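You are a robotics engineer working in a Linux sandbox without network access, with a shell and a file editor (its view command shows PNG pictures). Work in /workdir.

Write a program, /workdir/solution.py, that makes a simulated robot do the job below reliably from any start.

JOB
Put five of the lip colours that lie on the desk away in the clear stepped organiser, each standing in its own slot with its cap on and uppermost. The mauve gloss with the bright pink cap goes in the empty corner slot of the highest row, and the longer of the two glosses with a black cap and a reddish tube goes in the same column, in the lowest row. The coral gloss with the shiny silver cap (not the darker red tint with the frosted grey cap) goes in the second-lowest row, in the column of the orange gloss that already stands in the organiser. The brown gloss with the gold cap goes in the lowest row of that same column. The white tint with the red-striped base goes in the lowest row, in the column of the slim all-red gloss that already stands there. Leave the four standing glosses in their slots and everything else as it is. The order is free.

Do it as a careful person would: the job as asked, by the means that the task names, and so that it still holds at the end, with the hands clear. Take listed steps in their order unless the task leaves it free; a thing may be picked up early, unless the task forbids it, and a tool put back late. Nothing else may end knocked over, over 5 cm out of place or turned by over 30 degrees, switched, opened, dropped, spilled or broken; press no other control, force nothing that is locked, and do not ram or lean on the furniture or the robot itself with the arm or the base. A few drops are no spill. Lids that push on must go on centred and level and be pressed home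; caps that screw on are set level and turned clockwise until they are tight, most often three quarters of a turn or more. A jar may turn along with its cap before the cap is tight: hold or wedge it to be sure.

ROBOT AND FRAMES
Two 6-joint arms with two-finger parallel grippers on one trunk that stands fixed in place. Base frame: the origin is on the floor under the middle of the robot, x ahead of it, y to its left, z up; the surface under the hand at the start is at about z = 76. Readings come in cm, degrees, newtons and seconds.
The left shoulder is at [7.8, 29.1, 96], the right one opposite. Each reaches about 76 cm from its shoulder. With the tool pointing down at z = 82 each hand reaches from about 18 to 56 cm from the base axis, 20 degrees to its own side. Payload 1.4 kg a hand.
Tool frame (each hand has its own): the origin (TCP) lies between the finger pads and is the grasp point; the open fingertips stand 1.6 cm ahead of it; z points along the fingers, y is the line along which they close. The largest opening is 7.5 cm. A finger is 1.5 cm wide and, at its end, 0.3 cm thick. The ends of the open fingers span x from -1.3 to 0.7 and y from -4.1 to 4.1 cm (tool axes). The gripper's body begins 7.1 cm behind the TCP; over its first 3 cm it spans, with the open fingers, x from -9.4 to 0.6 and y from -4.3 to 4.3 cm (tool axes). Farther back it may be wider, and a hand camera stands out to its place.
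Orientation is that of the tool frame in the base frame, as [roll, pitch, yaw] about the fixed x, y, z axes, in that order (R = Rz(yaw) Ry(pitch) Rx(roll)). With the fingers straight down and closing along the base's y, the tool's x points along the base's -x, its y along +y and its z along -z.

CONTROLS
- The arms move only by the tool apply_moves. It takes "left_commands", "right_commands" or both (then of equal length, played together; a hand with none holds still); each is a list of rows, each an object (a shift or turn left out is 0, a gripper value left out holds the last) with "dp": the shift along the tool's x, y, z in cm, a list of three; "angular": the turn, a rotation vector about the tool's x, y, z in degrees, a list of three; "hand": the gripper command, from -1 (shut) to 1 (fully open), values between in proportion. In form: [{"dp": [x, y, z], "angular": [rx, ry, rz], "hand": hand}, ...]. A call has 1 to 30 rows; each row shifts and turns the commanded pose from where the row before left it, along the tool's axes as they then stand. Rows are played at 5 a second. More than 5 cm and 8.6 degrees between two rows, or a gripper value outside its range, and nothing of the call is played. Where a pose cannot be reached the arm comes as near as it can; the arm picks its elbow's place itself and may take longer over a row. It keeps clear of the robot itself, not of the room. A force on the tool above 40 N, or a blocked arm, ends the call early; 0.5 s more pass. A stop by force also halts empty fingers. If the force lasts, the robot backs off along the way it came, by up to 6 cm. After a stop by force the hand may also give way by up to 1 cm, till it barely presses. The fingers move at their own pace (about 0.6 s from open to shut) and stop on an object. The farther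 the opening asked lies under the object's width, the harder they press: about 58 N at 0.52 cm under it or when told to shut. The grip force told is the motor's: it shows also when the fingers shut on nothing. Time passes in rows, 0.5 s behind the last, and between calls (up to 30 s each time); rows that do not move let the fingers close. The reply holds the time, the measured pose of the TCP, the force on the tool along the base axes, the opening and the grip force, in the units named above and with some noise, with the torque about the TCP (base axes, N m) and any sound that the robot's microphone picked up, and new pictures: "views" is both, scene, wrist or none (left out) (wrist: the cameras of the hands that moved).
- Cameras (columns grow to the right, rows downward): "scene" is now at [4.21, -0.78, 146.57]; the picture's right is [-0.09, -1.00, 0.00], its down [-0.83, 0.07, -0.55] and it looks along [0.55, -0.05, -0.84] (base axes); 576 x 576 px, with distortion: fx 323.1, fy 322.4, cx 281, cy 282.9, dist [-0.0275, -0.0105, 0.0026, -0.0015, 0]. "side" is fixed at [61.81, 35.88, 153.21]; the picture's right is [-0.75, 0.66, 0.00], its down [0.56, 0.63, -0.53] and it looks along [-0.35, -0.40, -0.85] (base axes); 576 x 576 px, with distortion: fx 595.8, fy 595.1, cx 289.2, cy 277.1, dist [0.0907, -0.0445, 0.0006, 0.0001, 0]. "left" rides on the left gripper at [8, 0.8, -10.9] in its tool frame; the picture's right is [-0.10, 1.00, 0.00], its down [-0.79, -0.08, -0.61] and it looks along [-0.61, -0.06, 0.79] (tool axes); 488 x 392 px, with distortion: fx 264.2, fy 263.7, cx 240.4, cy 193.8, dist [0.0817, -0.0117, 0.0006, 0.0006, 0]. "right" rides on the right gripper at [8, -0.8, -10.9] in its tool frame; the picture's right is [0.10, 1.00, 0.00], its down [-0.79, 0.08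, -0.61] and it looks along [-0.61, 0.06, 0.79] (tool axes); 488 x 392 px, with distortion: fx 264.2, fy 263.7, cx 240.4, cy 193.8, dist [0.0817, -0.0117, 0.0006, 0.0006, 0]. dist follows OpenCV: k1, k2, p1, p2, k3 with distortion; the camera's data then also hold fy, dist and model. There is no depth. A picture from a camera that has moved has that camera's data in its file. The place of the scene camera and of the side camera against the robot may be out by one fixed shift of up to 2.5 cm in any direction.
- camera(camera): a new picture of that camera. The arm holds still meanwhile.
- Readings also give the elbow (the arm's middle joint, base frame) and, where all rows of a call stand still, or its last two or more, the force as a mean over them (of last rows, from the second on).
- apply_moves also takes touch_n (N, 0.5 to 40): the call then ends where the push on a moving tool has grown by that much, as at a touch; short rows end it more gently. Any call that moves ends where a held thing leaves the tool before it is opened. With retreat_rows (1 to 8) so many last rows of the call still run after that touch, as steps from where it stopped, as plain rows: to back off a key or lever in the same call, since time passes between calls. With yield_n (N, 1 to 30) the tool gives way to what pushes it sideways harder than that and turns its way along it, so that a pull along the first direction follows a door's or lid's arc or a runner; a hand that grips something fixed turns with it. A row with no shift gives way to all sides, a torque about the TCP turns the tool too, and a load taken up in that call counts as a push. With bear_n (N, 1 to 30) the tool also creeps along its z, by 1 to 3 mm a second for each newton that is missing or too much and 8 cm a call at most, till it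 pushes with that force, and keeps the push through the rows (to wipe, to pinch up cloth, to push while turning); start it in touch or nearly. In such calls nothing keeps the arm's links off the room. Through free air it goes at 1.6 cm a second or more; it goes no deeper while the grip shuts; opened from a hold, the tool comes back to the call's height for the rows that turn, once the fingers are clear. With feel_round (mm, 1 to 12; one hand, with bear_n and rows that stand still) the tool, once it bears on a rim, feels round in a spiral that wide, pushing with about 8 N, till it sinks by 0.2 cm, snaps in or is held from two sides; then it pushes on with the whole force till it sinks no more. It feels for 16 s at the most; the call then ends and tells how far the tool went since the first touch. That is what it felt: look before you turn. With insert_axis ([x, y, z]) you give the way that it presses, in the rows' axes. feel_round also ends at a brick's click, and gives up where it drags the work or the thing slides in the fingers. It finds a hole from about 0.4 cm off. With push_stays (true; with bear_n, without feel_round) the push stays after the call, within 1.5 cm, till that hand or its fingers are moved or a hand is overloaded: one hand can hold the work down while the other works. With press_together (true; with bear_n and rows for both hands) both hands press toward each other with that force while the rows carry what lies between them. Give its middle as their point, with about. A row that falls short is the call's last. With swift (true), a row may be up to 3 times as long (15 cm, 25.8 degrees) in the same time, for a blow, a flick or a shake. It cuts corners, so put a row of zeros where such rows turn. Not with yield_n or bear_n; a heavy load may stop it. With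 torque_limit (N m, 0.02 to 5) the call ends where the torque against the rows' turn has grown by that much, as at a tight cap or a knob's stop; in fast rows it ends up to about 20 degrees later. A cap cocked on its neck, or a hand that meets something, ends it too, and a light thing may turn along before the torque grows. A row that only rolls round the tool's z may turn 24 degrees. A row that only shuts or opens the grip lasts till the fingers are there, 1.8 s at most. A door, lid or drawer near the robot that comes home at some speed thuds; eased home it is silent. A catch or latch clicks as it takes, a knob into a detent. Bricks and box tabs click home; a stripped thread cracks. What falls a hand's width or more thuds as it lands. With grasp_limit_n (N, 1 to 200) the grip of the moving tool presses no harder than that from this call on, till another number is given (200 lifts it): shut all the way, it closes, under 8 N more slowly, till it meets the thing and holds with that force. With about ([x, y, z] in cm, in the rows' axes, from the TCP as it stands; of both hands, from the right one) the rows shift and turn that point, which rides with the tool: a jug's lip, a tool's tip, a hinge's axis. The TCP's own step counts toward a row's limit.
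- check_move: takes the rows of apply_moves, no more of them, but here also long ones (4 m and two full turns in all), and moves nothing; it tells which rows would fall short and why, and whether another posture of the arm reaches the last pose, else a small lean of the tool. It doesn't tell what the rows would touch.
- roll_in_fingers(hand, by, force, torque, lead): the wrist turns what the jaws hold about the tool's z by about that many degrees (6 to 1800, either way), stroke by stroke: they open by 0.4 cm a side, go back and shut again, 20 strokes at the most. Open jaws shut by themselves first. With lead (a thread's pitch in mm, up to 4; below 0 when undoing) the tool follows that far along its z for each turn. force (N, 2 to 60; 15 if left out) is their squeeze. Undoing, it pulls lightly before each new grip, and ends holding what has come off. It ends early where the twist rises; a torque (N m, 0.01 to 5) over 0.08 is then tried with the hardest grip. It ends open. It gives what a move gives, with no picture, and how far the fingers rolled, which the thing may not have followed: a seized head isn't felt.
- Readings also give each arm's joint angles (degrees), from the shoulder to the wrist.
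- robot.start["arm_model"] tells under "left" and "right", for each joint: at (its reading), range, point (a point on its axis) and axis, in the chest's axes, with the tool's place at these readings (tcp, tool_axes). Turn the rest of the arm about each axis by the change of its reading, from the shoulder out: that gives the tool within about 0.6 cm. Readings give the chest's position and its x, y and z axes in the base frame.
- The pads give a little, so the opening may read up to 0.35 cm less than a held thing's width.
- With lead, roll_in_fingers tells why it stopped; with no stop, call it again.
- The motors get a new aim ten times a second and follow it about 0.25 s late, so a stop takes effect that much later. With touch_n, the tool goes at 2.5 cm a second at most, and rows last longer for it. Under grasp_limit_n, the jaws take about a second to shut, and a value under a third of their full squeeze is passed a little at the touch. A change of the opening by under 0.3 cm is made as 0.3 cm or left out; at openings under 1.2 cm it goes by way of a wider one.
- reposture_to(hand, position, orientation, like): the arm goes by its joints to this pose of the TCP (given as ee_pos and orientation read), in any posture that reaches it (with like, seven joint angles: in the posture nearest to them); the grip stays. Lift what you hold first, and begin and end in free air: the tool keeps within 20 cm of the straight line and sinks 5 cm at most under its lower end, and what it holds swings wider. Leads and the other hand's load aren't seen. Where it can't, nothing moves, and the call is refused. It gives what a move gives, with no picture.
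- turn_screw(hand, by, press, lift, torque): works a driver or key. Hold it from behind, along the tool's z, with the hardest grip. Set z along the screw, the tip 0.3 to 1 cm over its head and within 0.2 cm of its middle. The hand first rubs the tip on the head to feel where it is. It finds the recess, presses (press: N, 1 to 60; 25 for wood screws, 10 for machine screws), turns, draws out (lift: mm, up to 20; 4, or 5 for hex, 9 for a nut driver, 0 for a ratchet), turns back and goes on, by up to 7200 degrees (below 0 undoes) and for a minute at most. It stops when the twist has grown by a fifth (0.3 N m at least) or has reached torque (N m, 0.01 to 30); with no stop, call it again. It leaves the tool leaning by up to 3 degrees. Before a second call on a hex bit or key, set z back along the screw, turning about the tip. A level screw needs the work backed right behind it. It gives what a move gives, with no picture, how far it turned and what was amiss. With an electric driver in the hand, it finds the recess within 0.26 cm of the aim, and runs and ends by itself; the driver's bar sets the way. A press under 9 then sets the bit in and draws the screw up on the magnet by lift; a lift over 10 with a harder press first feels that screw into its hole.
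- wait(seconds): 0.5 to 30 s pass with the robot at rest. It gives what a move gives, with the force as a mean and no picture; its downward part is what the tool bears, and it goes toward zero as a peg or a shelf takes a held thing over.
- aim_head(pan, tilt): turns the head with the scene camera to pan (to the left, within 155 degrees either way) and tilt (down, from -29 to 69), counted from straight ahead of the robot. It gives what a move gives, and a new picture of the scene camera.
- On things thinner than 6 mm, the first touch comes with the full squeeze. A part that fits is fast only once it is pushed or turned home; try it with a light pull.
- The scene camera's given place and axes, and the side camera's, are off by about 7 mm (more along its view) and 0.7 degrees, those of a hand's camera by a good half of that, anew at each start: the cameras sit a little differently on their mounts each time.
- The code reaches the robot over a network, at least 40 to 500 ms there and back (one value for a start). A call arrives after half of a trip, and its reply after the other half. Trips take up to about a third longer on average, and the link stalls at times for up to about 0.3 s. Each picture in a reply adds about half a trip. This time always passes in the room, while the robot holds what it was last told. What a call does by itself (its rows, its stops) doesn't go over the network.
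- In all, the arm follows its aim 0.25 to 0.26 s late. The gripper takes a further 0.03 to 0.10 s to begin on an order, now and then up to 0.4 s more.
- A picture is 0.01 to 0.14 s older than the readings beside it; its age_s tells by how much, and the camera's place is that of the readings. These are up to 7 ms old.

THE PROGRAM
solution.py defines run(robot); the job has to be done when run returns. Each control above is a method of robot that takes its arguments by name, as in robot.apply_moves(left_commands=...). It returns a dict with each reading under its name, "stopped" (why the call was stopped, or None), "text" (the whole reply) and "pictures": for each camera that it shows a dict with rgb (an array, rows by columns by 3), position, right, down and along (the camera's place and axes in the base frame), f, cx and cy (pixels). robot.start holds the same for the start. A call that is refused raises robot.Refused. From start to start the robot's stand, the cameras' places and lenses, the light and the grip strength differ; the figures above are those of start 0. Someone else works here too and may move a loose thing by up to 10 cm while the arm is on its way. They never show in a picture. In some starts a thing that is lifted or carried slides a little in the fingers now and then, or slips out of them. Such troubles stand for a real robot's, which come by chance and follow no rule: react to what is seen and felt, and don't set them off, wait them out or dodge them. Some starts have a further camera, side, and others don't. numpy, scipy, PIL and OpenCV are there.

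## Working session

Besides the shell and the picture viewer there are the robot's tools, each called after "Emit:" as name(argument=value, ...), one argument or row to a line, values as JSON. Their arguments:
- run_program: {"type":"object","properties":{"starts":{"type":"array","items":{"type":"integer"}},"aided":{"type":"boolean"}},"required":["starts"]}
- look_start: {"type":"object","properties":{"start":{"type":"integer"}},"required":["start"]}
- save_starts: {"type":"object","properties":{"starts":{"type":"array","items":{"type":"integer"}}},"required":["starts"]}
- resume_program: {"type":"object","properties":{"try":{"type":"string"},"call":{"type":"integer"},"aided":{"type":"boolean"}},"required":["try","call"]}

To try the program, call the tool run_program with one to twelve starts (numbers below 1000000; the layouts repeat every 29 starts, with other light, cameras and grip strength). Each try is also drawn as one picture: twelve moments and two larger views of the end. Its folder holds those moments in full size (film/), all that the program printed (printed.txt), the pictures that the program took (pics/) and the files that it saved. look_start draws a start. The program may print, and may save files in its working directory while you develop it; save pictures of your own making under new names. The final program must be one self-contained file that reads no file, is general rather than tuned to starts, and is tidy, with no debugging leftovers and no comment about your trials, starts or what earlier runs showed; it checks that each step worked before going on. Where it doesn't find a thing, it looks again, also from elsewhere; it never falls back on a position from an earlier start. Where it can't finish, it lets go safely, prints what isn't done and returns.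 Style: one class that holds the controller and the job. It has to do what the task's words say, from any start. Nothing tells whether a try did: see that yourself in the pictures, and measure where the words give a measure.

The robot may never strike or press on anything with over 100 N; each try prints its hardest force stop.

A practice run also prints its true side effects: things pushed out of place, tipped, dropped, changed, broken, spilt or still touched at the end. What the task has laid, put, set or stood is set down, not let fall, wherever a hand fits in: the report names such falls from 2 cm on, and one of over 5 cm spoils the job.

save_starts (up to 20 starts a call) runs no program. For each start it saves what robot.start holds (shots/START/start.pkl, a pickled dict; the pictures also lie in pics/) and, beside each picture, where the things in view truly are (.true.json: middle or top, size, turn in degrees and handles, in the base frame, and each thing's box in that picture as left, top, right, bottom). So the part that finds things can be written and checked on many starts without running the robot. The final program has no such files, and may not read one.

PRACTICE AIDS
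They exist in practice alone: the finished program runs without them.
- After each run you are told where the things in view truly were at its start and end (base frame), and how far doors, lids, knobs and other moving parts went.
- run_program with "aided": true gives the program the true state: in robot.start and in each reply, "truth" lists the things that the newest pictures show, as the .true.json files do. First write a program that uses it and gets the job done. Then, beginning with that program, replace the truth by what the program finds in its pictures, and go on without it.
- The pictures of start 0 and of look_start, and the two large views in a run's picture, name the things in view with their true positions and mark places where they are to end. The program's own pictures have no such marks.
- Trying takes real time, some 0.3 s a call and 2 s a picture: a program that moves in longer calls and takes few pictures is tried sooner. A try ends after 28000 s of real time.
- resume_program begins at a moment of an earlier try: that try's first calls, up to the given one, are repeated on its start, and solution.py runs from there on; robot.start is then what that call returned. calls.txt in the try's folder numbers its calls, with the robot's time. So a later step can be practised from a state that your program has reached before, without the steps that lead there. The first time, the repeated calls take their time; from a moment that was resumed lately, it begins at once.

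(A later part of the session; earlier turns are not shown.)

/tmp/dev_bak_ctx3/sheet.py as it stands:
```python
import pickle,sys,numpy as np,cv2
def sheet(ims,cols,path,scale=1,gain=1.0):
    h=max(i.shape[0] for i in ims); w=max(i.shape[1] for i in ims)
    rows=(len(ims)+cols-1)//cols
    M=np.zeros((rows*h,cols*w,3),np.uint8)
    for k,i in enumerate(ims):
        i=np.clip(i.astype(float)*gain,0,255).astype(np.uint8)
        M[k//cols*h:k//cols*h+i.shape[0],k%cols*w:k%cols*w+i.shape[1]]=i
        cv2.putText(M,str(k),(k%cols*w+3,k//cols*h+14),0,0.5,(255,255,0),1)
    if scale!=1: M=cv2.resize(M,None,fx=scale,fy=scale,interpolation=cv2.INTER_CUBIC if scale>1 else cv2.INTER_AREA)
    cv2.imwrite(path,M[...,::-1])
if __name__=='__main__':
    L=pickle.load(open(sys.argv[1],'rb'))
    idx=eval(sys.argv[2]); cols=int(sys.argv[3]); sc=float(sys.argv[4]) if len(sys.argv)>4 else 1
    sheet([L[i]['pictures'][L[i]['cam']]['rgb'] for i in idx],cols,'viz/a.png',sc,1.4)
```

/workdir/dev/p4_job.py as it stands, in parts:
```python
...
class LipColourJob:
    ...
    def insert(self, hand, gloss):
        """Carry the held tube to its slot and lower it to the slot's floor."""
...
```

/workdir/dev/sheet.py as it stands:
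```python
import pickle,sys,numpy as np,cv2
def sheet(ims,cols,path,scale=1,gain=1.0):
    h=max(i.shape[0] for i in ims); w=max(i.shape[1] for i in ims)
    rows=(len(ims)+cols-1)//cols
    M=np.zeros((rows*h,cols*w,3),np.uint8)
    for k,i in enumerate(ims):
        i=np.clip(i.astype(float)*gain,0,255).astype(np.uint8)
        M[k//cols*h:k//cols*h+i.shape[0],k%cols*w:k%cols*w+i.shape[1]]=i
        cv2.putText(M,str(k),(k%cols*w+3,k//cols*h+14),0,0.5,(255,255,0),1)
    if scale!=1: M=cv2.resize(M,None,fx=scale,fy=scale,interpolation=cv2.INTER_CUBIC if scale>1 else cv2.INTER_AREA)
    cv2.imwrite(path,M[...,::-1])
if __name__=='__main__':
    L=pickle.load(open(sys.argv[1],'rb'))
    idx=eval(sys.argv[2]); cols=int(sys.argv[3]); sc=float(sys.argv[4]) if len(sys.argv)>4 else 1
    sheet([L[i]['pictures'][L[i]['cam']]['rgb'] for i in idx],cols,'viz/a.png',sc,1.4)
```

View /workdir/viz/a.png

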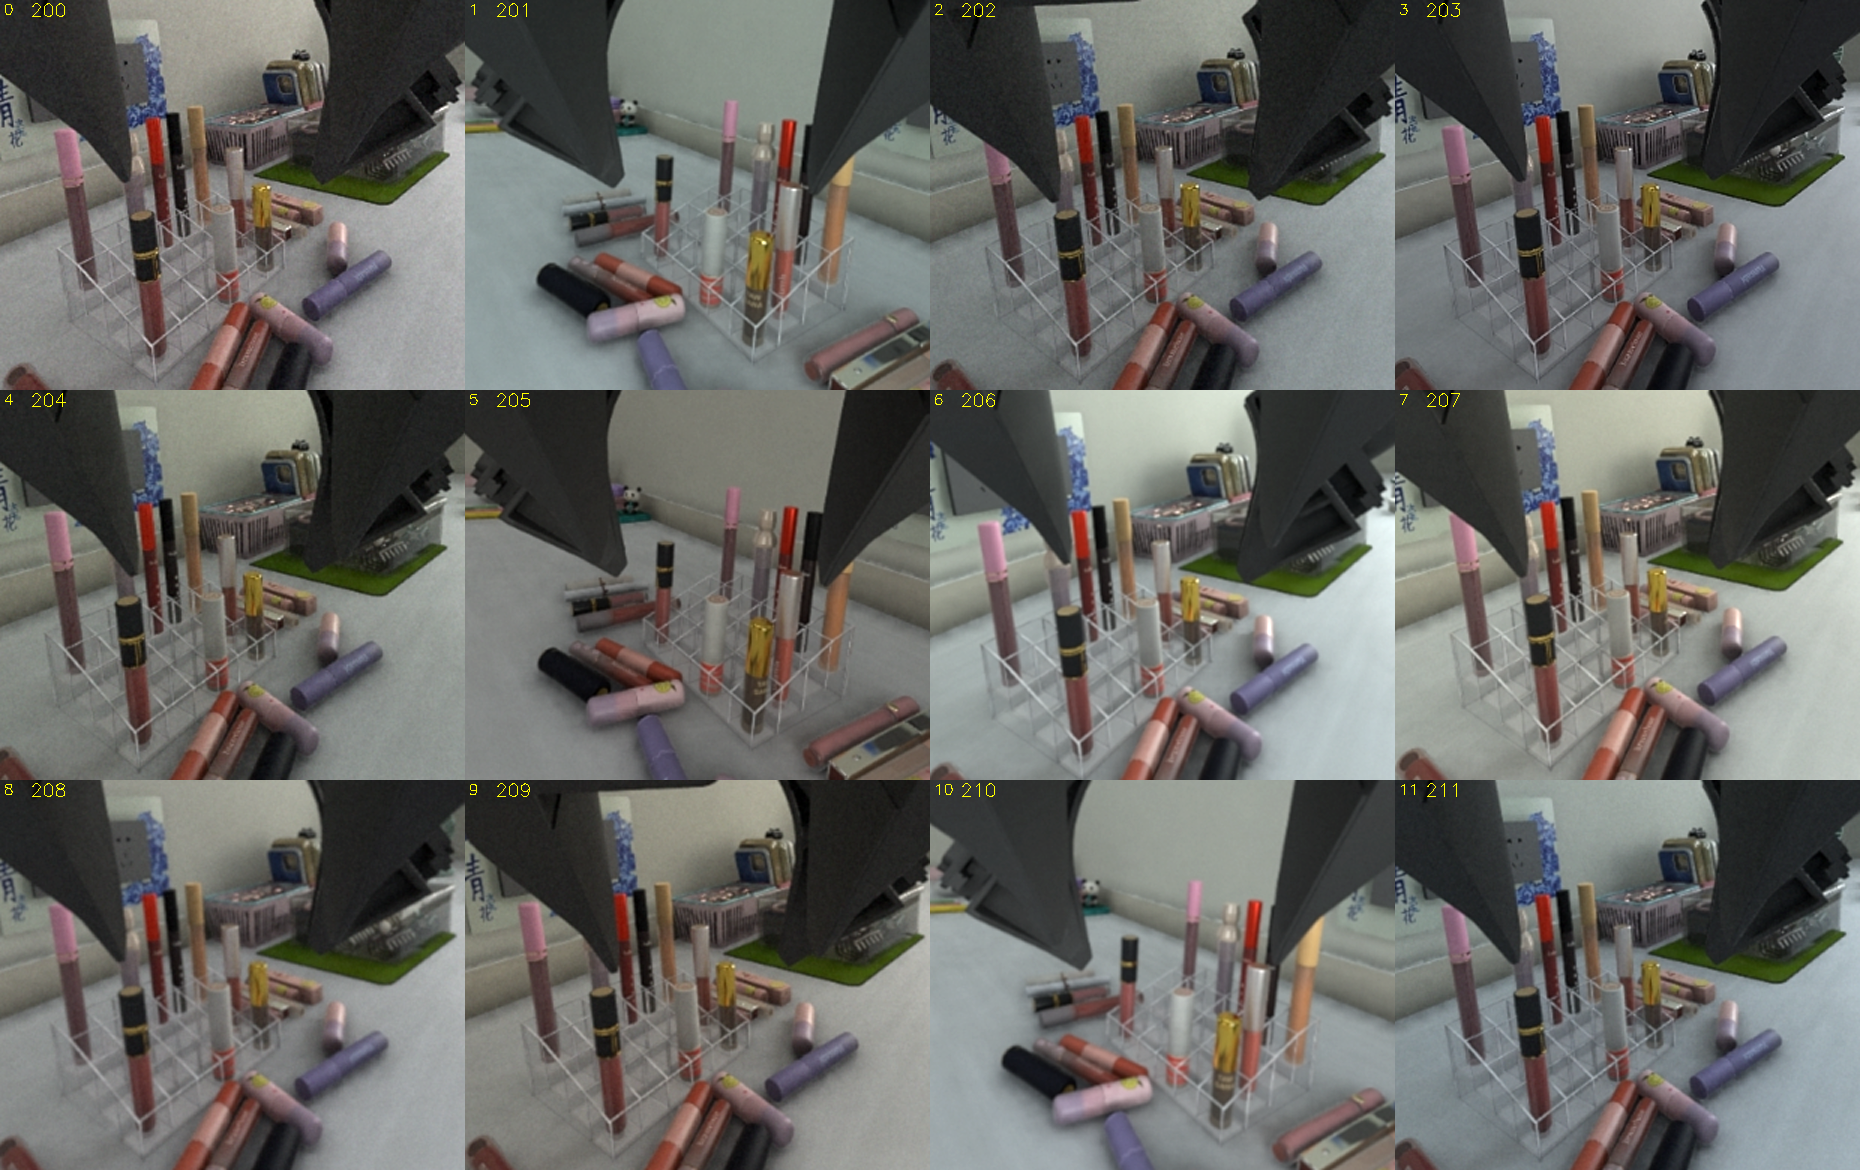

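View /workdir/runs/026_start209/film.png

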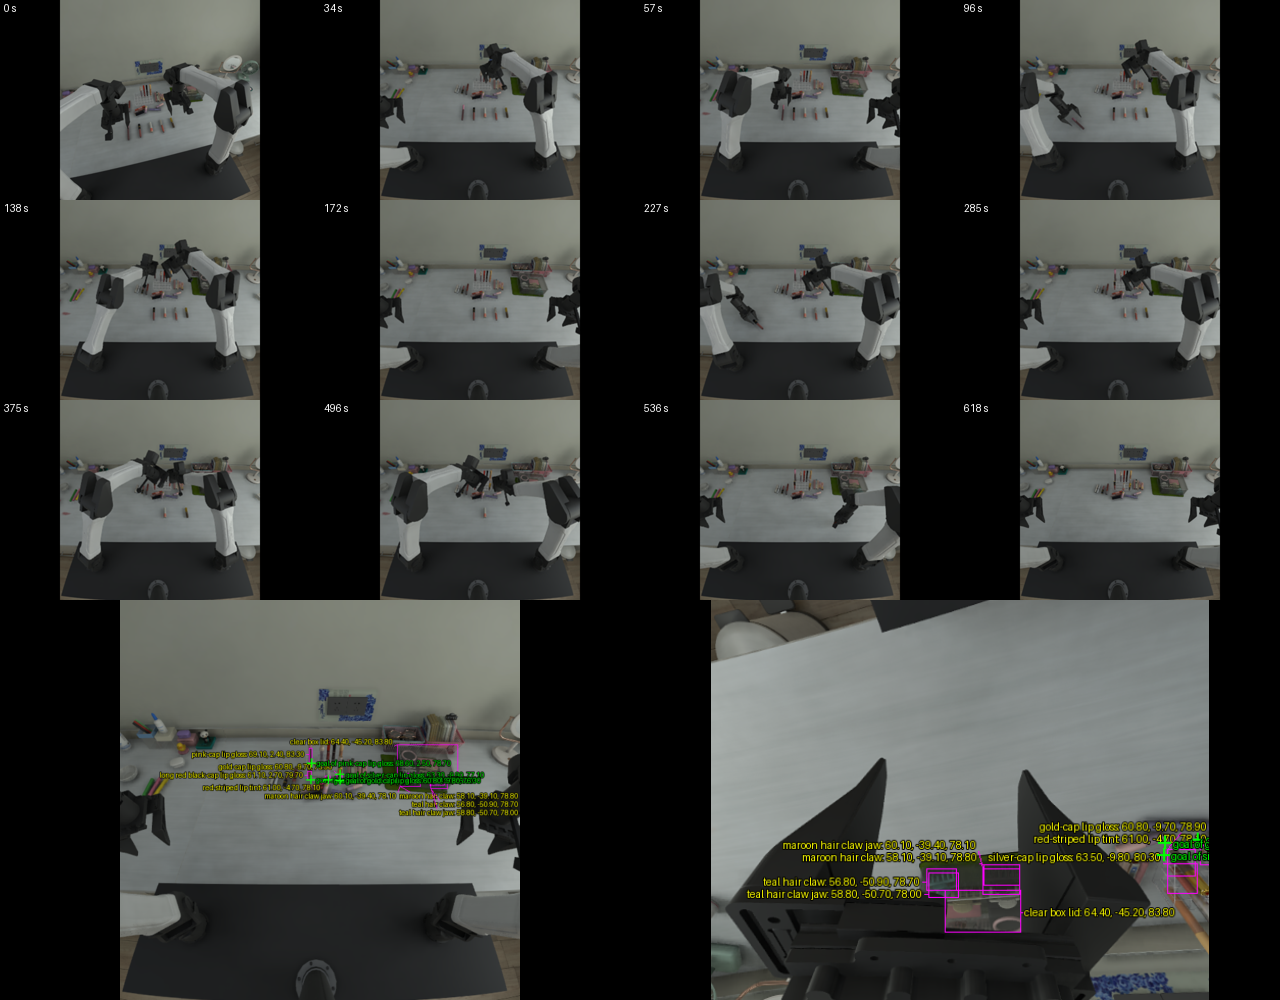

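Emit:
run_program(
  starts=[2718,31415,16180,57721,141421,173205,223606,264575,466920,602214,662607,898755],
)

```text
start 2718: the program ran to its end; ended at 751 s after 459 calls; force stops 0; side effects: none; picture: runs/027_start2718/film.png
truly, at the start (base frame, cm): pink-cap lip gloss middle [37.6, 11.0, 76.7], turned -90.0 degrees; back row first slot top [68.6, 2.5, 78.7], turned -91.0 degrees; silver-cap lip gloss middle [36.2, -13.0, 76.8], turned -90.0 degrees; second row sixth slot top [63.3, -9.9, 77.1], turned -91.0 degrees; long red black-cap lip gloss middle [36.4, 3.0, 76.8], turned -90.0 degrees; front row first slot top [61.1, 2.7, 76.3], turned -91.0 degrees; red-striped lip tint middle [36.8, -5.0, 76.9], turned -90.0 degrees; front row fourth slot top [60.9, -4.8, 76.3], turned -91.0 degrees; gold-cap lip gloss middle [37.6, -21.0, 76.8], turned -90.0 degrees; front row sixth slot top [60.8, -9.8, 76.3], turned -91.0 degrees; gold-cap lip gloss cap middle [39.8, -21.0, 76.8], turned -90.0 degrees; silver-cap lip gloss cap middle [38.9, -13.0, 76.8], turned -90.0 degrees; red-striped lip tint cap middle [39.7, -5.0, 76.9], turned -90.0 degrees; long red black-cap lip gloss cap middle [38.9, 3.0, 76.8], turned -90.0 degrees; pink-cap lip gloss cap middle [40.5, 11.0, 76.7], turned -90.0 degrees; purple lip cream middle [53.1, -12.3, 76.8], turned -13.0 degrees
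truly, at the end (base frame, cm): pink-cap lip gloss middle [68.6, 2.5, 83.3], turned -116.0 degrees; back row first slot top [68.6, 2.5, 78.7], turned -91.0 degrees; silver-cap lip gloss middle [63.5, -9.7, 80.3], turned -74.0 degrees; second row sixth slot top [63.3, -9.9, 77.1], turned -91.0 degrees; long red black-cap lip gloss middle [61.1, 2.6, 79.7], turned -118.0 degrees; front row first slot top [61.1, 2.7, 76.3], turned -91.0 degrees; red-striped lip tint middle [61.0, -4.7, 78.1], turned -60.0 degrees; front row fourth slot top [60.9, -4.8, 76.3], turned -91.0 degrees; gold-cap lip gloss middle [60.8, -9.7, 78.9], turned 15.0 degrees; front row sixth slot top [60.8, -9.8, 76.3], turned -91.0 degrees; maroon hair claw middle [58.1, -39.1, 78.8], turned -98.0 degrees; teal hair claw middle [56.8, -50.9, 78.7], turned -86.0 degrees; teal hair claw jaw middle [58.8, -50.7, 78.0], turned to -0.0 degrees (shut 0.0, open 50.0); maroon hair claw jaw middle [60.1, -39.4, 78.1], turned to -0.0 degrees (shut 0.0, open 50.0); highlighter middle [55.6, 65.0, 76.7], turned 82.0 degrees
truly, parts that move: maroon hair claw jaw turns from 0 (shut) to 50 (open) degrees: -0 at the start, -0 to -0 on the way, -0 at the end; teal hair claw jaw turns from 0 (shut) to 50 (open) degrees: -0 at the start, -0 to -0 on the way, -0 at the end
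All five lip colours stand in their slots.

start 31415: the program ran to its end; ended at 827 s after 470 calls; force stops 0; side effects: none; picture: runs/027_start31415/film.png
truly, at the start (base frame, cm): pink-cap lip gloss middle [42.6, 16.0, 76.7], turned -90.0 degrees; back row first slot top [73.6, 7.5, 78.7], turned -91.0 degrees; silver-cap lip gloss middle [41.2, -8.0, 76.8], turned -90.0 degrees; second row sixth slot top [68.3, -4.9, 77.1], turned -91.0 degrees; long red black-cap lip gloss middle [41.4, 8.0, 76.8], turned -90.0 degrees; front row first slot top [66.1, 7.7, 76.3], turned -91.0 degrees; red-striped lip tint middle [41.8, 0.0, 76.9], turned -90.0 degrees; front row fourth slot top [65.9, 0.2, 76.3], turned -91.0 degrees; gold-cap lip gloss middle [42.6, -16.0, 76.8], turned -90.0 degrees; front row sixth slot top [65.8, -4.8, 76.3], turned -91.0 degrees; silver-cap lip gloss cap middle [43.9, -8.0, 76.8], turned -90.0 degrees; gold-cap lip gloss cap middle [44.8, -16.0, 76.8], turned -90.0 degrees; long red black-cap lip gloss cap middle [43.9, 8.0, 76.8], turned -90.0 degrees; red-striped lip tint cap middle [44.7, 0.0, 76.9], turned -90.0 degrees; pink-cap lip gloss cap middle [45.5, 16.0, 76.7], turned -90.0 degrees; purple lip cream middle [58.1, -7.3, 76.8], turned -13.0 degrees
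truly, at the end (base frame, cm): pink-cap lip gloss middle [74.0, 7.5, 83.3], turned -95.0 degrees; back row first slot top [73.6, 7.5, 78.7], turned -91.0 degrees; silver-cap lip gloss middle [68.6, -4.7, 80.3], turned -68.0 degrees; second row sixth slot top [68.3, -4.9, 77.1], turned -91.0 degrees; long red black-cap lip gloss middle [66.0, 7.6, 79.7], turned -128.0 degrees; front row first slot top [66.1, 7.7, 76.3], turned -91.0 degrees; red-striped lip tint middle [65.9, 0.3, 78.1], turned -83.0 degrees; front row fourth slot top [65.9, 0.2, 76.3], turned -91.0 degrees; gold-cap lip gloss middle [65.7, -4.7, 78.9], turned -67.0 degrees; front row sixth slot top [65.8, -4.8, 76.3], turned -91.0 degrees; teal hair claw middle [61.8, -45.9, 78.7], turned -86.0 degrees
truly, parts that move: maroon hair claw jaw turns from 0 (shut) to 50 (open) degrees: -0 at the start, -0 to -0 on the way, -0 at the end
All five lip colours stand in their slots.

start 16180: the program ran to its end; ended at 711 s after 460 calls; force stops 0; side effects: none; picture: runs/027_start16180/film.png
truly, at the start (base frame, cm): pink-cap lip gloss middle [37.6, 21.0, 76.7], turned -90.0 degrees; back row first slot top [68.6, 12.5, 78.7], turned -91.0 degrees; silver-cap lip gloss middle [36.2, -3.0, 76.8], turned -90.0 degrees; second row sixth slot top [63.3, 0.1, 77.1], turned -91.0 degrees; long red black-cap lip gloss middle [36.4, 13.0, 76.8], turned -90.0 degrees; front row first slot top [61.1, 12.7, 76.3], turned -91.0 degrees; red-striped lip tint middle [36.9, 5.0, 76.9], turned -90.0 degrees; front row fourth slot top [60.9, 5.2, 76.3], turned -91.0 degrees; gold-cap lip gloss middle [37.6, -11.0, 76.8], turned -90.0 degrees; front row sixth slot top [60.8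, 0.2, 76.3], turned -91.0 degrees; gold-cap lip gloss cap middle [39.8, -11.0, 76.8], turned -90.0 degrees; pink-cap lip gloss cap middle [40.5, 21.0, 76.7], turned -90.0 degrees; long red black-cap lip gloss cap middle [38.9, 13.0, 76.8], turned -90.0 degrees; silver-cap lip gloss cap middle [38.9, -3.0, 76.8], turned -90.0 degrees; red-striped lip tint cap middle [39.7, 5.0, 76.9], turned -90.0 degrees; black lipstick middle [51.8, 13.5, 77.0], turned -166.0 degrees
truly, at the end (base frame, cm): pink-cap lip gloss middle [68.7, 12.5, 83.3], turned -103.0 degrees; back row first slot top [68.6, 12.5, 78.7], turned -91.0 degrees; silver-cap lip gloss middle [63.3, 0.2, 80.3], turned 43.0 degrees; second row sixth slot top [63.3, 0.1, 77.1], turned -91.0 degrees; long red black-cap lip gloss middle [61.1, 12.6, 79.7], turned -119.0 degrees; front row first slot top [61.1, 12.7, 76.3], turned -91.0 degrees; red-striped lip tint middle [60.9, 5.2, 78.1], turned -155.0 degrees; front row fourth slot top [60.9, 5.2, 76.3], turned -91.0 degrees; gold-cap lip gloss middle [60.7, 0.2, 78.9], turned 39.0 degrees; front row sixth slot top [60.8, 0.2, 76.3], turned -91.0 degrees; teal hair claw middle [56.8, -40.9, 78.7], turned -86.0 degrees; teal hair claw jaw middle [58.8, -40.7, 78.0], turned to -0.0 degrees (shut 0.0, open 50.0); maroon hair claw middle [58.1, -29.1, 78.8], turned -98.0 degrees; maroon hair claw jaw middle [60.1, -29.4, 78.1], turned to -0.0 degrees (shut 0.0, open 50.0); clear box lid middle [64.4, -35.2, 83.8], turned -96.0 degrees; crusted cream lip oil cap middle [60.9, 28.5, 76.8], turned 81.0 degrees
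truly, parts that move: teal hair claw jaw turns from 0 (shut) to 50 (open) degrees: -0 at the start, -0 to -0 on the way, -0 at the end; maroon hair claw jaw turns from 0 (shut) to 50 (open) degrees: -0 at the start, -0 to -0 on the way, -0 at the end
All five lip colours stand in their slots.

start 57721: the program ran to its end; ended at 939 s after 550 calls; force stops 0; side effects: none; picture: runs/027_start57721/film.png
truly, at the start (base frame, cm): pink-cap lip gloss middle [37.6, 11.0, 76.7], turned -90.0 degrees; back row first slot top [68.6, 2.5, 78.7], turned -91.0 degrees; silver-cap lip gloss middle [36.2, -13.0, 76.8], turned -90.0 degrees; second row sixth slot top [63.3, -9.9, 77.1], turned -91.0 degrees; long red black-cap lip gloss middle [36.4, 3.0, 76.8], turned -90.0 degrees; front row first slot top [61.1, 2.7, 76.3], turned -91.0 degrees; red-striped lip tint middle [36.8, -5.0, 76.9], turned -90.0 degrees; front row fourth slot top [60.9, -4.8, 76.3], turned -91.0 degrees; gold-cap lip gloss middle [37.6, -21.0, 76.8], turned -90.0 degrees; front row sixth slot top [60.8, -9.8, 76.3], turned -91.0 degrees; gold-cap lip gloss cap middle [39.8, -21.0, 76.8], turned -90.0 degrees; silver-cap lip gloss cap middle [38.9, -13.0, 76.8], turned -90.0 degrees; pink-cap lip gloss cap middle [40.5, 11.0, 76.7], turned -90.0 degrees; long red black-cap lip gloss cap middle [38.9, 3.0, 76.8], turned -90.0 degrees; red-striped lip tint cap middle [39.7, -5.0, 76.9], turned -90.0 degrees; black lipstick middle [51.8, 3.5, 77.0], turned -166.0 degrees
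truly, at the end (base frame, cm): pink-cap lip gloss middle [68.8, 2.4, 83.3], turned -107.0 degrees; back row first slot top [68.6, 2.5, 78.7], turned -91.0 degrees; silver-cap lip gloss middle [63.4, -9.8, 80.3], turned -65.0 degrees; second row sixth slot top [63.3, -9.9, 77.1], turned -91.0 degrees; long red black-cap lip gloss middle [61.2, 2.7, 79.7], turned -117.0 degrees; front row first slot top [61.1, 2.7, 76.3], turned -91.0 degrees; red-striped lip tint middle [61.0, -4.8, 78.1], turned 72.0 degrees; front row fourth slot top [60.9, -4.8, 76.3], turned -91.0 degrees; gold-cap lip gloss middle [60.6, -9.8, 78.9], turned 35.0 degrees; front row sixth slot top [60.8, -9.8, 76.3], turned -91.0 degrees; maroon hair claw middle [58.1, -39.1, 78.8], turned -98.0 degrees; teal hair claw middle [56.8, -50.9, 78.7], turned -86.0 degrees; maroon hair claw jaw middle [60.1, -39.4, 78.1], turned to -0.0 degrees (shut 0.0, open 50.0); teal hair claw jaw middle [58.8, -50.7, 78.0], turned to -0.0 degrees (shut 0.0, open 50.0); clear box lid middle [64.4, -45.2, 83.8], turned -96.0 degrees
truly, parts that move: teal hair claw jaw turns from 0 (shut) to 50 (open) degrees: -0 at the start, -0 to -0 on the way, -0 at the end; maroon hair claw jaw turns from 0 (shut) to 50 (open) degrees: -0 at the start, -0 to -0 on the way, -0 at the end
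Setback: the right arm stopped in row 7 (right hand): the held thing left the tool; the commanded pose is now the measured one.
Setback: the coral gloss with the silver cap is not to be seen between the fingers.
Setback: the right arm stopped in row 7 (right hand): the held thing left the tool; the commanded pose is now the measured one.
All five lip colours stand in their slots.

start 141421: the program ran to its end; ended at 725 s after 462 calls; force stops 0; side effects: none; picture: runs/027_start141421/film.png
truly, at the start (base frame, cm): pink-cap lip gloss middle [37.6, 21.0, 76.7], turned -90.0 degrees; back row first slot top [68.6, 12.6, 78.7], turned -91.0 degrees; silver-cap lip gloss middle [36.2, -3.0, 76.8], turned -90.0 degrees; second row sixth slot top [63.3, 0.2, 77.1], turned -91.0 degrees; long red black-cap lip gloss middle [36.4, 13.0, 76.8], turned -90.0 degrees; front row first slot top [61.1, 12.7, 76.3], turned -91.0 degrees; red-striped lip tint middle [36.8, 5.0, 76.9], turned -90.0 degrees; front row fourth slot top [60.9, 5.2, 76.3], turned -91.0 degrees; gold-cap lip gloss middle [37.6, -11.0, 76.8], turned -90.0 degrees; front row sixth slot top [60.8, 0.2, 76.3], turned -91.0 degrees; gold-cap lip gloss cap middle [39.8, -11.0, 76.8], turned -90.0 degrees; pink-cap lip gloss cap middle [40.5, 21.0, 76.7], turned -90.0 degrees; silver-cap lip gloss cap middle [38.9, -3.0, 76.8], turned -90.0 degrees; long red black-cap lip gloss cap middle [38.9, 13.0, 76.8], turned -90.0 degrees; red-striped lip tint cap middle [39.7, 5.0, 76.9], turned -90.0 degrees; black lipstick middle [51.8, 13.5, 77.0], turned -166.0 degrees
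truly, at the end (base frame, cm): pink-cap lip gloss middle [68.6, 12.5, 83.3], turned 154.0 degrees; back row first slot top [68.6, 12.6, 78.7], turned -91.0 degrees; silver-cap lip gloss middle [63.3, 0.3, 80.3], turned -57.0 degrees; second row sixth slot top [63.3, 0.2, 77.1], turned -91.0 degrees; long red black-cap lip gloss middle [61.1, 12.7, 79.7], turned -98.0 degrees; front row first slot top [61.1, 12.7, 76.3], turned -91.0 degrees; red-striped lip tint middle [60.9, 5.2, 78.1], turned -114.0 degrees; front row fourth slot top [60.9, 5.2, 76.3], turned -91.0 degrees; gold-cap lip gloss middle [60.8, 0.3, 78.9], turned -62.0 degrees; front row sixth slot top [60.8, 0.2, 76.3], turned -91.0 degrees; teal hair claw middle [56.8, -40.9, 78.7], turned -86.0 degrees; teal hair claw jaw middle [58.8, -40.7, 78.0], turned to -0.0 degrees (shut 0.0, open 50.0); maroon hair claw middle [58.1, -29.1, 78.8], turned -98.0 degrees; maroon hair claw jaw middle [60.1, -29.4, 78.1], turned to -0.0 degrees (shut 0.0, open 50.0); clear box lid middle [64.4, -35.2, 83.8], turned -96.0 degrees
truly, parts that move: teal hair claw jaw turns from 0 (shut) to 50 (open) degrees: -0 at the start, -0 to -0 on the way, -0 at the end; maroon hair claw jaw turns from 0 (shut) to 50 (open) degrees: -0 at the start, -0 to -0 on the way, -0 at the end
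All five lip colours stand in their slots.

start 173205: the program ran to its end; ended at 733 s after 461 calls; force stops 0; side effects: none; picture: runs/027_start173205/film.png
truly, at the start (base frame, cm): pink-cap lip gloss middle [37.6, 21.0, 76.7], turned -90.0 degrees; back row first slot top [68.6, 12.5, 78.7], turned -91.0 degrees; silver-cap lip gloss middle [36.2, -3.0, 76.8], turned -90.0 degrees; second row sixth slot top [63.3, 0.1, 77.1], turned -91.0 degrees; long red black-cap lip gloss middle [36.4, 13.0, 76.8], turned -90.0 degrees; front row first slot top [61.1, 12.7, 76.3], turned -91.0 degrees; red-striped lip tint middle [36.9, 5.0, 76.9], turned -90.0 degrees; front row fourth slot top [60.9, 5.2, 76.3], turned -91.0 degrees; gold-cap lip gloss middle [37.6, -11.0, 76.8], turned -90.0 degrees; front row sixth slot top [60.8, 0.2, 76.3], turned -91.0 degrees; silver-cap lip gloss cap middle [38.9, -3.0, 76.8], turned -90.0 degrees; gold-cap lip gloss cap middle [39.8, -11.0, 76.8], turned -90.0 degrees; long red black-cap lip gloss cap middle [38.9, 13.0, 76.8], turned -90.0 degrees; red-striped lip tint cap middle [39.7, 5.0, 76.9], turned -90.0 degrees; pink-cap lip gloss cap middle [40.5, 21.0, 76.7], turned -90.0 degrees; black lipstick middle [51.8, 13.5, 77.0], turned -166.0 degrees
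truly, at the end (base frame, cm): pink-cap lip gloss middle [68.7, 12.5, 83.3], turned 165.0 degrees; back row first slot top [68.6, 12.5, 78.7], turned -91.0 degrees; silver-cap lip gloss middle [63.3, 0.2, 80.3], turned -64.0 degrees; second row sixth slot top [63.3, 0.1, 77.1], turned -91.0 degrees; long red black-cap lip gloss middle [61.1, 12.6, 79.7], turned 153.0 degrees; front row first slot top [61.1, 12.7, 76.3], turned -91.0 degrees; red-striped lip tint middle [61.0, 5.1, 78.1], turned -118.0 degrees; front row fourth slot top [60.9, 5.2, 76.3], turned -91.0 degrees; gold-cap lip gloss middle [60.7, 0.3, 78.9], turned -69.0 degrees; front row sixth slot top [60.8, 0.2, 76.3], turned -91.0 degrees; teal hair claw middle [56.8, -40.9, 78.7], turned -86.0 degrees; teal hair claw jaw middle [58.8, -40.7, 78.0], turned to -0.0 degrees (shut 0.0, open 50.0); maroon hair claw middle [58.1, -29.1, 78.8], turned -98.0 degrees; maroon hair claw jaw middle [60.1, -29.4, 78.1], turned to -0.0 degrees (shut 0.0, open 50.0); clear box lid middle [64.4, -35.2, 83.8], turned -96.0 degrees
truly, parts that move: teal hair claw jaw turns from 0 (shut) to 50 (open) degrees: -0 at the start, -0 to -0 on the way, -0 at the end; maroon hair claw jaw turns from 0 (shut) to 50 (open) degrees: -0 at the start, -0 to -0 on the way, -0 at the end
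All five lip colours stand in their slots.

start 223606: the program ran to its end; ended at 647 s after 465 calls; force stops 0; side effects: none; picture: runs/027_start223606/film.png
truly, at the start (base frame, cm): pink-cap lip gloss middle [37.6, 11.0, 76.7], turned -90.0 degrees; back row first slot top [68.6, 2.5, 78.7], turned -91.0 degrees; silver-cap lip gloss middle [36.2, -13.0, 76.8], turned -90.0 degrees; second row sixth slot top [63.3, -9.9, 77.1], turned -91.0 degrees; long red black-cap lip gloss middle [36.4, 3.0, 76.8], turned -90.0 degrees; front row first slot top [61.1, 2.7, 76.3], turned -91.0 degrees; red-striped lip tint middle [36.8, -5.0, 76.9], turned -90.0 degrees; front row fourth slot top [60.9, -4.8, 76.3], turned -91.0 degrees; gold-cap lip gloss middle [37.6, -21.0, 76.8], turned -90.0 degrees; front row sixth slot top [60.8, -9.8, 76.3], turned -91.0 degrees; gold-cap lip gloss cap middle [39.8, -21.0, 76.8], turned -90.0 degrees; silver-cap lip gloss cap middle [38.9, -13.0, 76.8], turned -90.0 degrees; red-striped lip tint cap middle [39.7, -5.0, 76.9], turned -90.0 degrees; long red black-cap lip gloss cap middle [38.9, 3.0, 76.8], turned -90.0 degrees; purple lip cream middle [53.1, -12.3, 76.8], turned -13.0 degrees; lilac-cap lip gloss cap middle [56.1, -14.9, 76.9], turned 22.0 degrees
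truly, at the end (base frame, cm): pink-cap lip gloss middle [69.0, 2.4, 83.3], turned -115.0 degrees; back row first slot top [68.6, 2.5, 78.7], turned -91.0 degrees; silver-cap lip gloss middle [63.3, -9.8, 80.3], turned -5.0 degrees; second row sixth slot top [63.3, -9.9, 77.1], turned -91.0 degrees; long red black-cap lip gloss middle [61.1, 2.7, 79.7], turned -113.0 degrees; front row first slot top [61.1, 2.7, 76.3], turned -91.0 degrees; red-striped lip tint middle [61.0, -4.7, 78.1], turned -18.0 degrees; front row fourth slot top [60.9, -4.8, 76.3], turned -91.0 degrees; gold-cap lip gloss middle [60.7, -9.7, 78.9], turned -31.0 degrees; front row sixth slot top [60.8, -9.8, 76.3], turned -91.0 degrees; maroon hair claw middle [58.1, -39.1, 78.8], turned -98.0 degrees; teal hair claw middle [56.8, -50.9, 78.7], turned -86.0 degrees; maroon hair claw jaw middle [60.1, -39.4, 78.1], turned to -0.0 degrees (shut 0.0, open 50.0); teal hair claw jaw middle [58.8, -50.7, 78.0], turned to -0.0 degrees (shut 0.0, open 50.0); clear box lid middle [64.4, -45.2, 83.8], turned -96.0 degrees
truly, parts that move: maroon hair claw jaw turns from 0 (shut) to 50 (open) degrees: -0 at the start, -0 to -0 on the way, -0 at the end; teal hair claw jaw turns from 0 (shut) to 50 (open) degrees: -0 at the start, -0 to -0 on the way, -0 at the end
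All five lip colours stand in their slots.

start 264575: the program ran to its end; ended at 811 s after 507 calls; force stops 0; side effects: none; picture: runs/027_start264575/film.png
truly, at the start (base frame, cm): pink-cap lip gloss middle [42.6, 16.0, 76.7], turned -90.0 degrees; back row first slot top [73.6, 7.5, 78.7], turned -91.0 degrees; silver-cap lip gloss middle [41.2, -8.0, 76.8], turned -90.0 degrees; second row sixth slot top [68.3, -4.9, 77.1], turned -91.0 degrees; long red black-cap lip gloss middle [41.4, 8.0, 76.8], turned -90.0 degrees; front row first slot top [66.1, 7.7, 76.3], turned -91.0 degrees; red-striped lip tint middle [41.8, 0.0, 76.9], turned -90.0 degrees; front row fourth slot top [65.9, 0.2, 76.3], turned -91.0 degrees; gold-cap lip gloss middle [42.6, -16.0, 76.8], turned -90.0 degrees; front row sixth slot top [65.8, -4.8, 76.3], turned -91.0 degrees; long red black-cap lip gloss cap middle [43.9, 8.0, 76.8], turned -90.0 degrees; gold-cap lip gloss cap middle [44.8, -16.0, 76.8], turned -90.0 degrees; silver-cap lip gloss cap middle [43.9, -8.0, 76.8], turned -90.0 degrees; pink-cap lip gloss cap middle [45.5, 16.0, 76.7], turned -90.0 degrees; red-striped lip tint cap middle [44.7, 0.0, 76.9], turned -90.0 degrees; black lipstick middle [56.8, 8.5, 77.0], turned -166.0 degrees
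truly, at the end (base frame, cm): pink-cap lip gloss middle [73.9, 7.4, 83.3], turned 140.0 degrees; back row first slot top [73.6, 7.5, 78.7], turned -91.0 degrees; silver-cap lip gloss middle [68.4, -4.7, 80.3], turned -70.0 degrees; second row sixth slot top [68.3, -4.9, 77.1], turned -91.0 degrees; long red black-cap lip gloss middle [66.2, 7.6, 79.7], turned -109.0 degrees; front row first slot top [66.1, 7.7, 76.3], turned -91.0 degrees; red-striped lip tint middle [66.0, 0.3, 78.1], turned -52.0 degrees; front row fourth slot top [65.9, 0.2, 76.3], turned -91.0 degrees; gold-cap lip gloss middle [65.7, -4.8, 78.9], turned -29.0 degrees; front row sixth slot top [65.8, -4.8, 76.3], turned -91.0 degrees; teal hair claw middle [61.8, -45.9, 78.7], turned -86.0 degrees
truly, parts that move: maroon hair claw jaw turns from 0 (shut) to 50 (open) degrees: -0 at the start, -0 to -0 on the way, -0 at the end
Setback: the right arm stopped in row 7 (right hand): the held thing left the tool; the commanded pose is now the measured one.
All five lip colours stand in their slots.

start 466920: the program ran to its end; ended at 776 s after 454 calls; force stops 0; side effects: none; picture: runs/027_start466920/film.png
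truly, at the start (base frame, cm): pink-cap lip gloss middle [32.6, 16.0, 76.7], turned -90.0 degrees; back row first slot top [63.6, 7.5, 78.7], turned -91.0 degrees; silver-cap lip gloss middle [31.2, -8.0, 76.8], turned -90.0 degrees; second row sixth slot top [58.3, -4.9, 77.1], turned -91.0 degrees; long red black-cap lip gloss middle [31.4, 8.0, 76.8], turned -90.0 degrees; front row first slot top [56.1, 7.7, 76.3], turned -91.0 degrees; red-striped lip tint middle [31.8, 0.0, 76.9], turned -90.0 degrees; front row fourth slot top [55.9, 0.2, 76.3], turned -91.0 degrees; gold-cap lip gloss middle [32.6, -16.0, 76.8], turned -90.0 degrees; front row sixth slot top [55.8, -4.8, 76.3], turned -91.0 degrees; long red black-cap lip gloss cap middle [33.9, 8.0, 76.8], turned -90.0 degrees; pink-cap lip gloss cap middle [35.5, 16.0, 76.7], turned -90.0 degrees; red-striped lip tint cap middle [34.7, 0.0, 76.9], turned -90.0 degrees; black lipstick middle [46.8, 8.5, 77.0], turned -166.0 degrees; black lipstick cap middle [47.5, 5.4, 77.0], turned -166.0 degrees; flower-cap lip gloss cap middle [50.0, 7.3, 76.7], turned 15.0 degrees
truly, at the end (base frame, cm): pink-cap lip gloss middle [63.6, 7.5, 83.3], turned -101.0 degrees; back row first slot top [63.6, 7.5, 78.7], turned -91.0 degrees; silver-cap lip gloss middle [58.3, -4.7, 80.3], turned -33.0 degrees; second row sixth slot top [58.3, -4.9, 77.1], turned -91.0 degrees; long red black-cap lip gloss middle [56.1, 7.7, 79.7], turned -113.0 degrees; front row first slot top [56.1, 7.7, 76.3], turned -91.0 degrees; red-striped lip tint middle [56.1, 0.1, 78.1], turned -79.0 degrees; front row fourth slot top [55.9, 0.2, 76.3], turned -91.0 degrees; gold-cap lip gloss middle [55.9, -4.7, 78.9], turned 14.0 degrees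; front row sixth slot top [55.8, -4.8, 76.3], turned -91.0 degrees; teal hair claw middle [51.8, -45.9, 78.7], turned -86.0 degrees; maroon hair claw middle [53.1, -34.1, 78.8], turned -98.0 degrees; teal hair claw jaw middle [53.8, -45.7, 78.0], turned to -0.0 degrees (shut 0.0, open 50.0); maroon hair claw jaw middle [55.1, -34.4, 78.1], turned to -0.0 degrees (shut 0.0, open 50.0); clear box lid middle [59.4, -40.2, 83.8], turned -96.0 degrees; cream hair claw middle [57.9, -43.0, 78.8], turned -102.0 degrees
truly, parts that move: teal hair claw jaw turns from 0 (shut) to 50 (open) degrees: -0 at the start, -0 to -0 on the way, -0 at the end; maroon hair claw jaw turns from 0 (shut) to 50 (open) degrees: -0 at the start, -0 to -0 on the way, -0 at the end
All five lip colours stand in their slots.

start 602214: the program ran to its end; ended at 701 s after 506 calls; force stops 0; side effects: none; picture: runs/027_start602214/film.png
truly, at the start (base frame, cm): pink-cap lip gloss middle [32.6, 16.0, 76.7], turned -90.0 degrees; back row first slot top [63.6, 7.5, 78.7], turned -91.0 degrees; silver-cap lip gloss middle [31.2, -8.0, 76.8], turned -90.0 degrees; second row sixth slot top [58.3, -4.9, 77.1], turned -91.0 degrees; long red black-cap lip gloss middle [31.4, 8.0, 76.8], turned -90.0 degrees; front row first slot top [56.1, 7.7, 76.3], turned -91.0 degrees; red-striped lip tint middle [31.8, 0.0, 76.9], turned -90.0 degrees; front row fourth slot top [55.9, 0.2, 76.3], turned -91.0 degrees; gold-cap lip gloss middle [32.6, -16.0, 76.8], turned -90.0 degrees; front row sixth slot top [55.8, -4.8, 76.3], turned -91.0 degrees; gold-cap lip gloss cap middle [34.8, -16.0, 76.8], turned -90.0 degrees; long red black-cap lip gloss cap middle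 [33.9, 8.0, 76.8], turned -90.0 degrees; pink-cap lip gloss cap middle [35.5, 16.0, 76.7], turned -90.0 degrees; silver-cap lip gloss cap middle [33.9, -8.0, 76.8], turned -90.0 degrees; red-striped lip tint cap middle [34.7, 0.0, 76.9], turned -90.0 degrees; black lipstick middle [46.8, 8.5, 77.0], turned -166.0 degrees
truly, at the end (base frame, cm): pink-cap lip gloss middle [63.6, 7.6, 83.3], turned -114.0 degrees; back row first slot top [63.6, 7.5, 78.7], turned -91.0 degrees; silver-cap lip gloss middle [58.4, -4.8, 80.3], turned -41.0 degrees; second row sixth slot top [58.3, -4.9, 77.1], turned -91.0 degrees; long red black-cap lip gloss middle [56.2, 7.5, 79.7], turned 171.0 degrees; front row first slot top [56.1, 7.7, 76.3], turned -91.0 degrees; red-striped lip tint middle [55.9, 0.1, 78.1], turned -30.0 degrees; front row fourth slot top [55.9, 0.2, 76.3], turned -91.0 degrees; gold-cap lip gloss middle [55.7, -4.8, 78.9], turned -54.0 degrees; front row sixth slot top [55.8, -4.8, 76.3], turned -91.0 degrees; teal hair claw middle [51.8, -45.9, 78.7], turned -86.0 degrees; maroon hair claw middle [53.1, -34.1, 78.8], turned -98.0 degrees; teal hair claw jaw middle [53.8, -45.7, 78.0], turned to -0.0 degrees (shut 0.0, open 50.0); maroon hair claw jaw middle [55.1, -34.4, 78.1], turned to -0.0 degrees (shut 0.0, open 50.0); clear box lid middle [59.4, -40.2, 83.8], turned -96.0 degrees; cream hair claw middle [57.9, -43.0, 78.8], turned -102.0 degrees
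truly, parts that move: teal hair claw jaw turns from 0 (shut) to 50 (open) degrees: -0 at the start, -0 to -0 on the way, -0 at the end; maroon hair claw jaw turns from 0 (shut) to 50 (open) degrees: -0 at the start, -0 to -0 on the way, -0 at the end
Setback: the white tint with the striped base is not to be seen between the fingers.
All five lip colours stand in their slots.

start 662607: the program ran to its end; ended at 629 s after 457 calls; force stops 0; side effects: none; picture: runs/027_start662607/film.png
truly, at the start (base frame, cm): pink-cap lip gloss middle [32.6, 16.0, 76.7], turned -90.0 degrees; back row first slot top [63.6, 7.5, 78.7], turned -91.0 degrees; silver-cap lip gloss middle [31.2, -8.0, 76.8], turned -90.0 degrees; second row sixth slot top [58.3, -4.9, 77.1], turned -91.0 degrees; long red black-cap lip gloss middle [31.4, 8.0, 76.8], turned -90.0 degrees; front row first slot top [56.1, 7.7, 76.3], turned -91.0 degrees; red-striped lip tint middle [31.8, 0.0, 76.9], turned -90.0 degrees; front row fourth slot top [55.9, 0.2, 76.3], turned -91.0 degrees; gold-cap lip gloss middle [32.6, -16.0, 76.8], turned -90.0 degrees; front row sixth slot top [55.8, -4.8, 76.3], turned -91.0 degrees; gold-cap lip gloss cap middle [34.8, -16.0, 76.8], turned -90.0 degrees; silver-cap lip gloss cap middle [33.9, -8.0, 76.8], turned -90.0 degrees; long red black-cap lip gloss cap middle [33.9, 8.0, 76.8], turned -90.0 degrees; pink-cap lip gloss cap middle [35.5, 16.0, 76.7], turned -90.0 degrees; red-striped lip tint cap middle [34.7, 0.0, 76.9], turned -90.0 degrees; black lipstick middle [46.8, 8.5, 77.0], turned -166.0 degrees
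truly, at the end (base frame, cm): pink-cap lip gloss middle [63.5, 7.5, 83.3], turned -118.0 degrees; back row first slot top [63.6, 7.5, 78.7], turned -91.0 degrees; silver-cap lip gloss middle [58.3, -4.7, 80.3], turned 41.0 degrees; second row sixth slot top [58.3, -4.9, 77.1], turned -91.0 degrees; long red black-cap lip gloss middle [56.2, 7.7, 79.7], turned 157.0 degrees; front row first slot top [56.1, 7.7, 76.3], turned -91.0 degrees; red-striped lip tint middle [55.9, 0.2, 78.1], turned -47.0 degrees; front row fourth slot top [55.9, 0.2, 76.3], turned -91.0 degrees; gold-cap lip gloss middle [55.6, -4.8, 78.9], turned 29.0 degrees; front row sixth slot top [55.8, -4.8, 76.3], turned -91.0 degrees; teal hair claw middle [51.8, -45.9, 78.7], turned -86.0 degrees; maroon hair claw middle [53.1, -34.1, 78.8], turned -98.0 degrees; teal hair claw jaw middle [53.8, -45.7, 78.0], turned to -0.0 degrees (shut 0.0, open 50.0); maroon hair claw jaw middle [55.1, -34.4, 78.1], turned to -0.0 degrees (shut 0.0, open 50.0); clear box lid middle [59.4, -40.2, 83.8], turned -96.0 degrees; cream hair claw middle [57.9, -43.0, 78.8], turned -102.0 degrees
truly, parts that move: teal hair claw jaw turns from 0 (shut) to 50 (open) degrees: -0 at the start, -0 to -0 on the way, -0 at the end; maroon hair claw jaw turns from 0 (shut) to 50 (open) degrees: -0 at the start, -0 to -0 on the way, -0 at the end
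All five lip colours stand in their slots.

start 898755: the program ran to its end; ended at 700 s after 507 calls; force stops 0; side effects: none; picture: runs/027_start898755/film.png
truly, at the start (base frame, cm): pink-cap lip gloss middle [37.6, 11.0, 76.7], turned -90.0 degrees; back row first slot top [68.6, 2.5, 78.7], turned -91.0 degrees; silver-cap lip gloss middle [36.2, -13.0, 76.8], turned -90.0 degrees; second row sixth slot top [63.3, -9.9, 77.1], turned -91.0 degrees; long red black-cap lip gloss middle [36.4, 3.0, 76.8], turned -90.0 degrees; front row first slot top [61.1, 2.7, 76.3], turned -91.0 degrees; red-striped lip tint middle [36.8, -5.0, 76.9], turned -90.0 degrees; front row fourth slot top [60.9, -4.8, 76.3], turned -91.0 degrees; gold-cap lip gloss middle [37.6, -21.0, 76.8], turned -90.0 degrees; front row sixth slot top [60.8, -9.8, 76.3], turned -91.0 degrees; gold-cap lip gloss cap middle [39.8, -21.0, 76.8], turned -90.0 degrees; silver-cap lip gloss cap middle [38.9, -13.0, 76.8], turned -90.0 degrees; red-striped lip tint cap middle [39.7, -5.0, 76.9], turned -90.0 degrees; purple lip cream middle [53.1, -12.3, 76.8], turned -13.0 degrees; lilac-cap lip gloss cap middle [56.1, -14.9, 76.9], turned 22.0 degrees; lilac-cap lip gloss middle [56.9, -16.7, 76.9], turned 22.0 degrees
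truly, at the end (base frame, cm): pink-cap lip gloss middle [68.5, 2.5, 83.3], turned -168.0 degrees; back row first slot top [68.6, 2.5, 78.7], turned -91.0 degrees; silver-cap lip gloss middle [63.4, -9.7, 80.3], turned -83.0 degrees; second row sixth slot top [63.3, -9.9, 77.1], turned -91.0 degrees; long red black-cap lip gloss middle [61.0, 2.7, 79.7], turned -138.0 degrees; front row first slot top [61.1, 2.7, 76.3], turned -91.0 degrees; red-striped lip tint middle [61.0, -4.7, 78.1], turned -63.0 degrees; front row fourth slot top [60.9, -4.8, 76.3], turned -91.0 degrees; gold-cap lip gloss middle [60.8, -9.7, 78.9], turned -20.0 degrees; front row sixth slot top [60.8, -9.8, 76.3], turned -91.0 degrees; maroon hair claw middle [58.1, -39.1, 78.8], turned -98.0 degrees; teal hair claw middle [56.8, -50.9, 78.7], turned -86.0 degrees; maroon hair claw jaw middle [60.1, -39.4, 78.1], turned to -0.0 degrees (shut 0.0, open 50.0); teal hair claw jaw middle [58.8, -50.7, 78.0], turned to -0.0 degrees (shut 0.0, open 50.0); clear box lid middle [64.4, -45.2, 83.8], turned -96.0 degrees
truly, parts that move: maroon hair claw jaw turns from 0 (shut) to 50 (open) degrees: -0 at the start, -0 to -0 on the way, -0 at the end; teal hair claw jaw turns from 0 (shut) to 50 (open) degrees: -0 at the start, -0 to -0 on the way, -0 at the end
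Setback: the coral gloss with the silver cap has slid too far in the fingers.
All five lip colours stand in their slots.
```

```bash
cd /workdir; python - <<'E'
import sys,glob,json,os; sys.path.insert(0,'dev')
from sheet import sheet
import cv2,numpy as np
ims=[]
for d in sorted(glob.glob('runs/027_*')):
    p=sorted(glob.glob(d+'/pics/*.png'))[-1]
    im=cv2.imread(p)[::-1,::-1,::-1][110:370,90:400]
    im=cv2.resize(im,None,fx=1.3,fy=1.3,interpolation=cv2.INTER_CUBIC); cv2.putText(im,d[14:],(30,16),0,0.6,(255,255,0),1); ims.append(im)
sheet(ims,4,'viz/a.png',1,1.25)
# pictures taken four in a row with no move between them: a sighting that was repeated
for d in ('runs/027_start57721','runs/027_start602214'):
    calls=[l.split() for l in open(d+'/calls.txt')]; pics=sorted(p for p in glob.glob(d+'/pics/*.png') if not os.path.basename(p).startswith('000'))
    k=0; run=[]
    for c in calls:
        if c[3] in('camera','aim_head'): run.append((c[0],os.path.basename(pics[k]))); k+=1
        elif c[3]=='apply_moves':
            if len(run)>=4: print(d,run)
            run=[]
E
```

```text
runs/027_start57721 [('283', '323_left.png'), ('285', '325_right.png'), ('287', '327_left.png'), ('289', '329_right.png')]
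runs/027_start602214 [('431', '475_left.png'), ('433', '477_right.png'), ('435', '479_left.png'), ('438', '482_right.png')]
```

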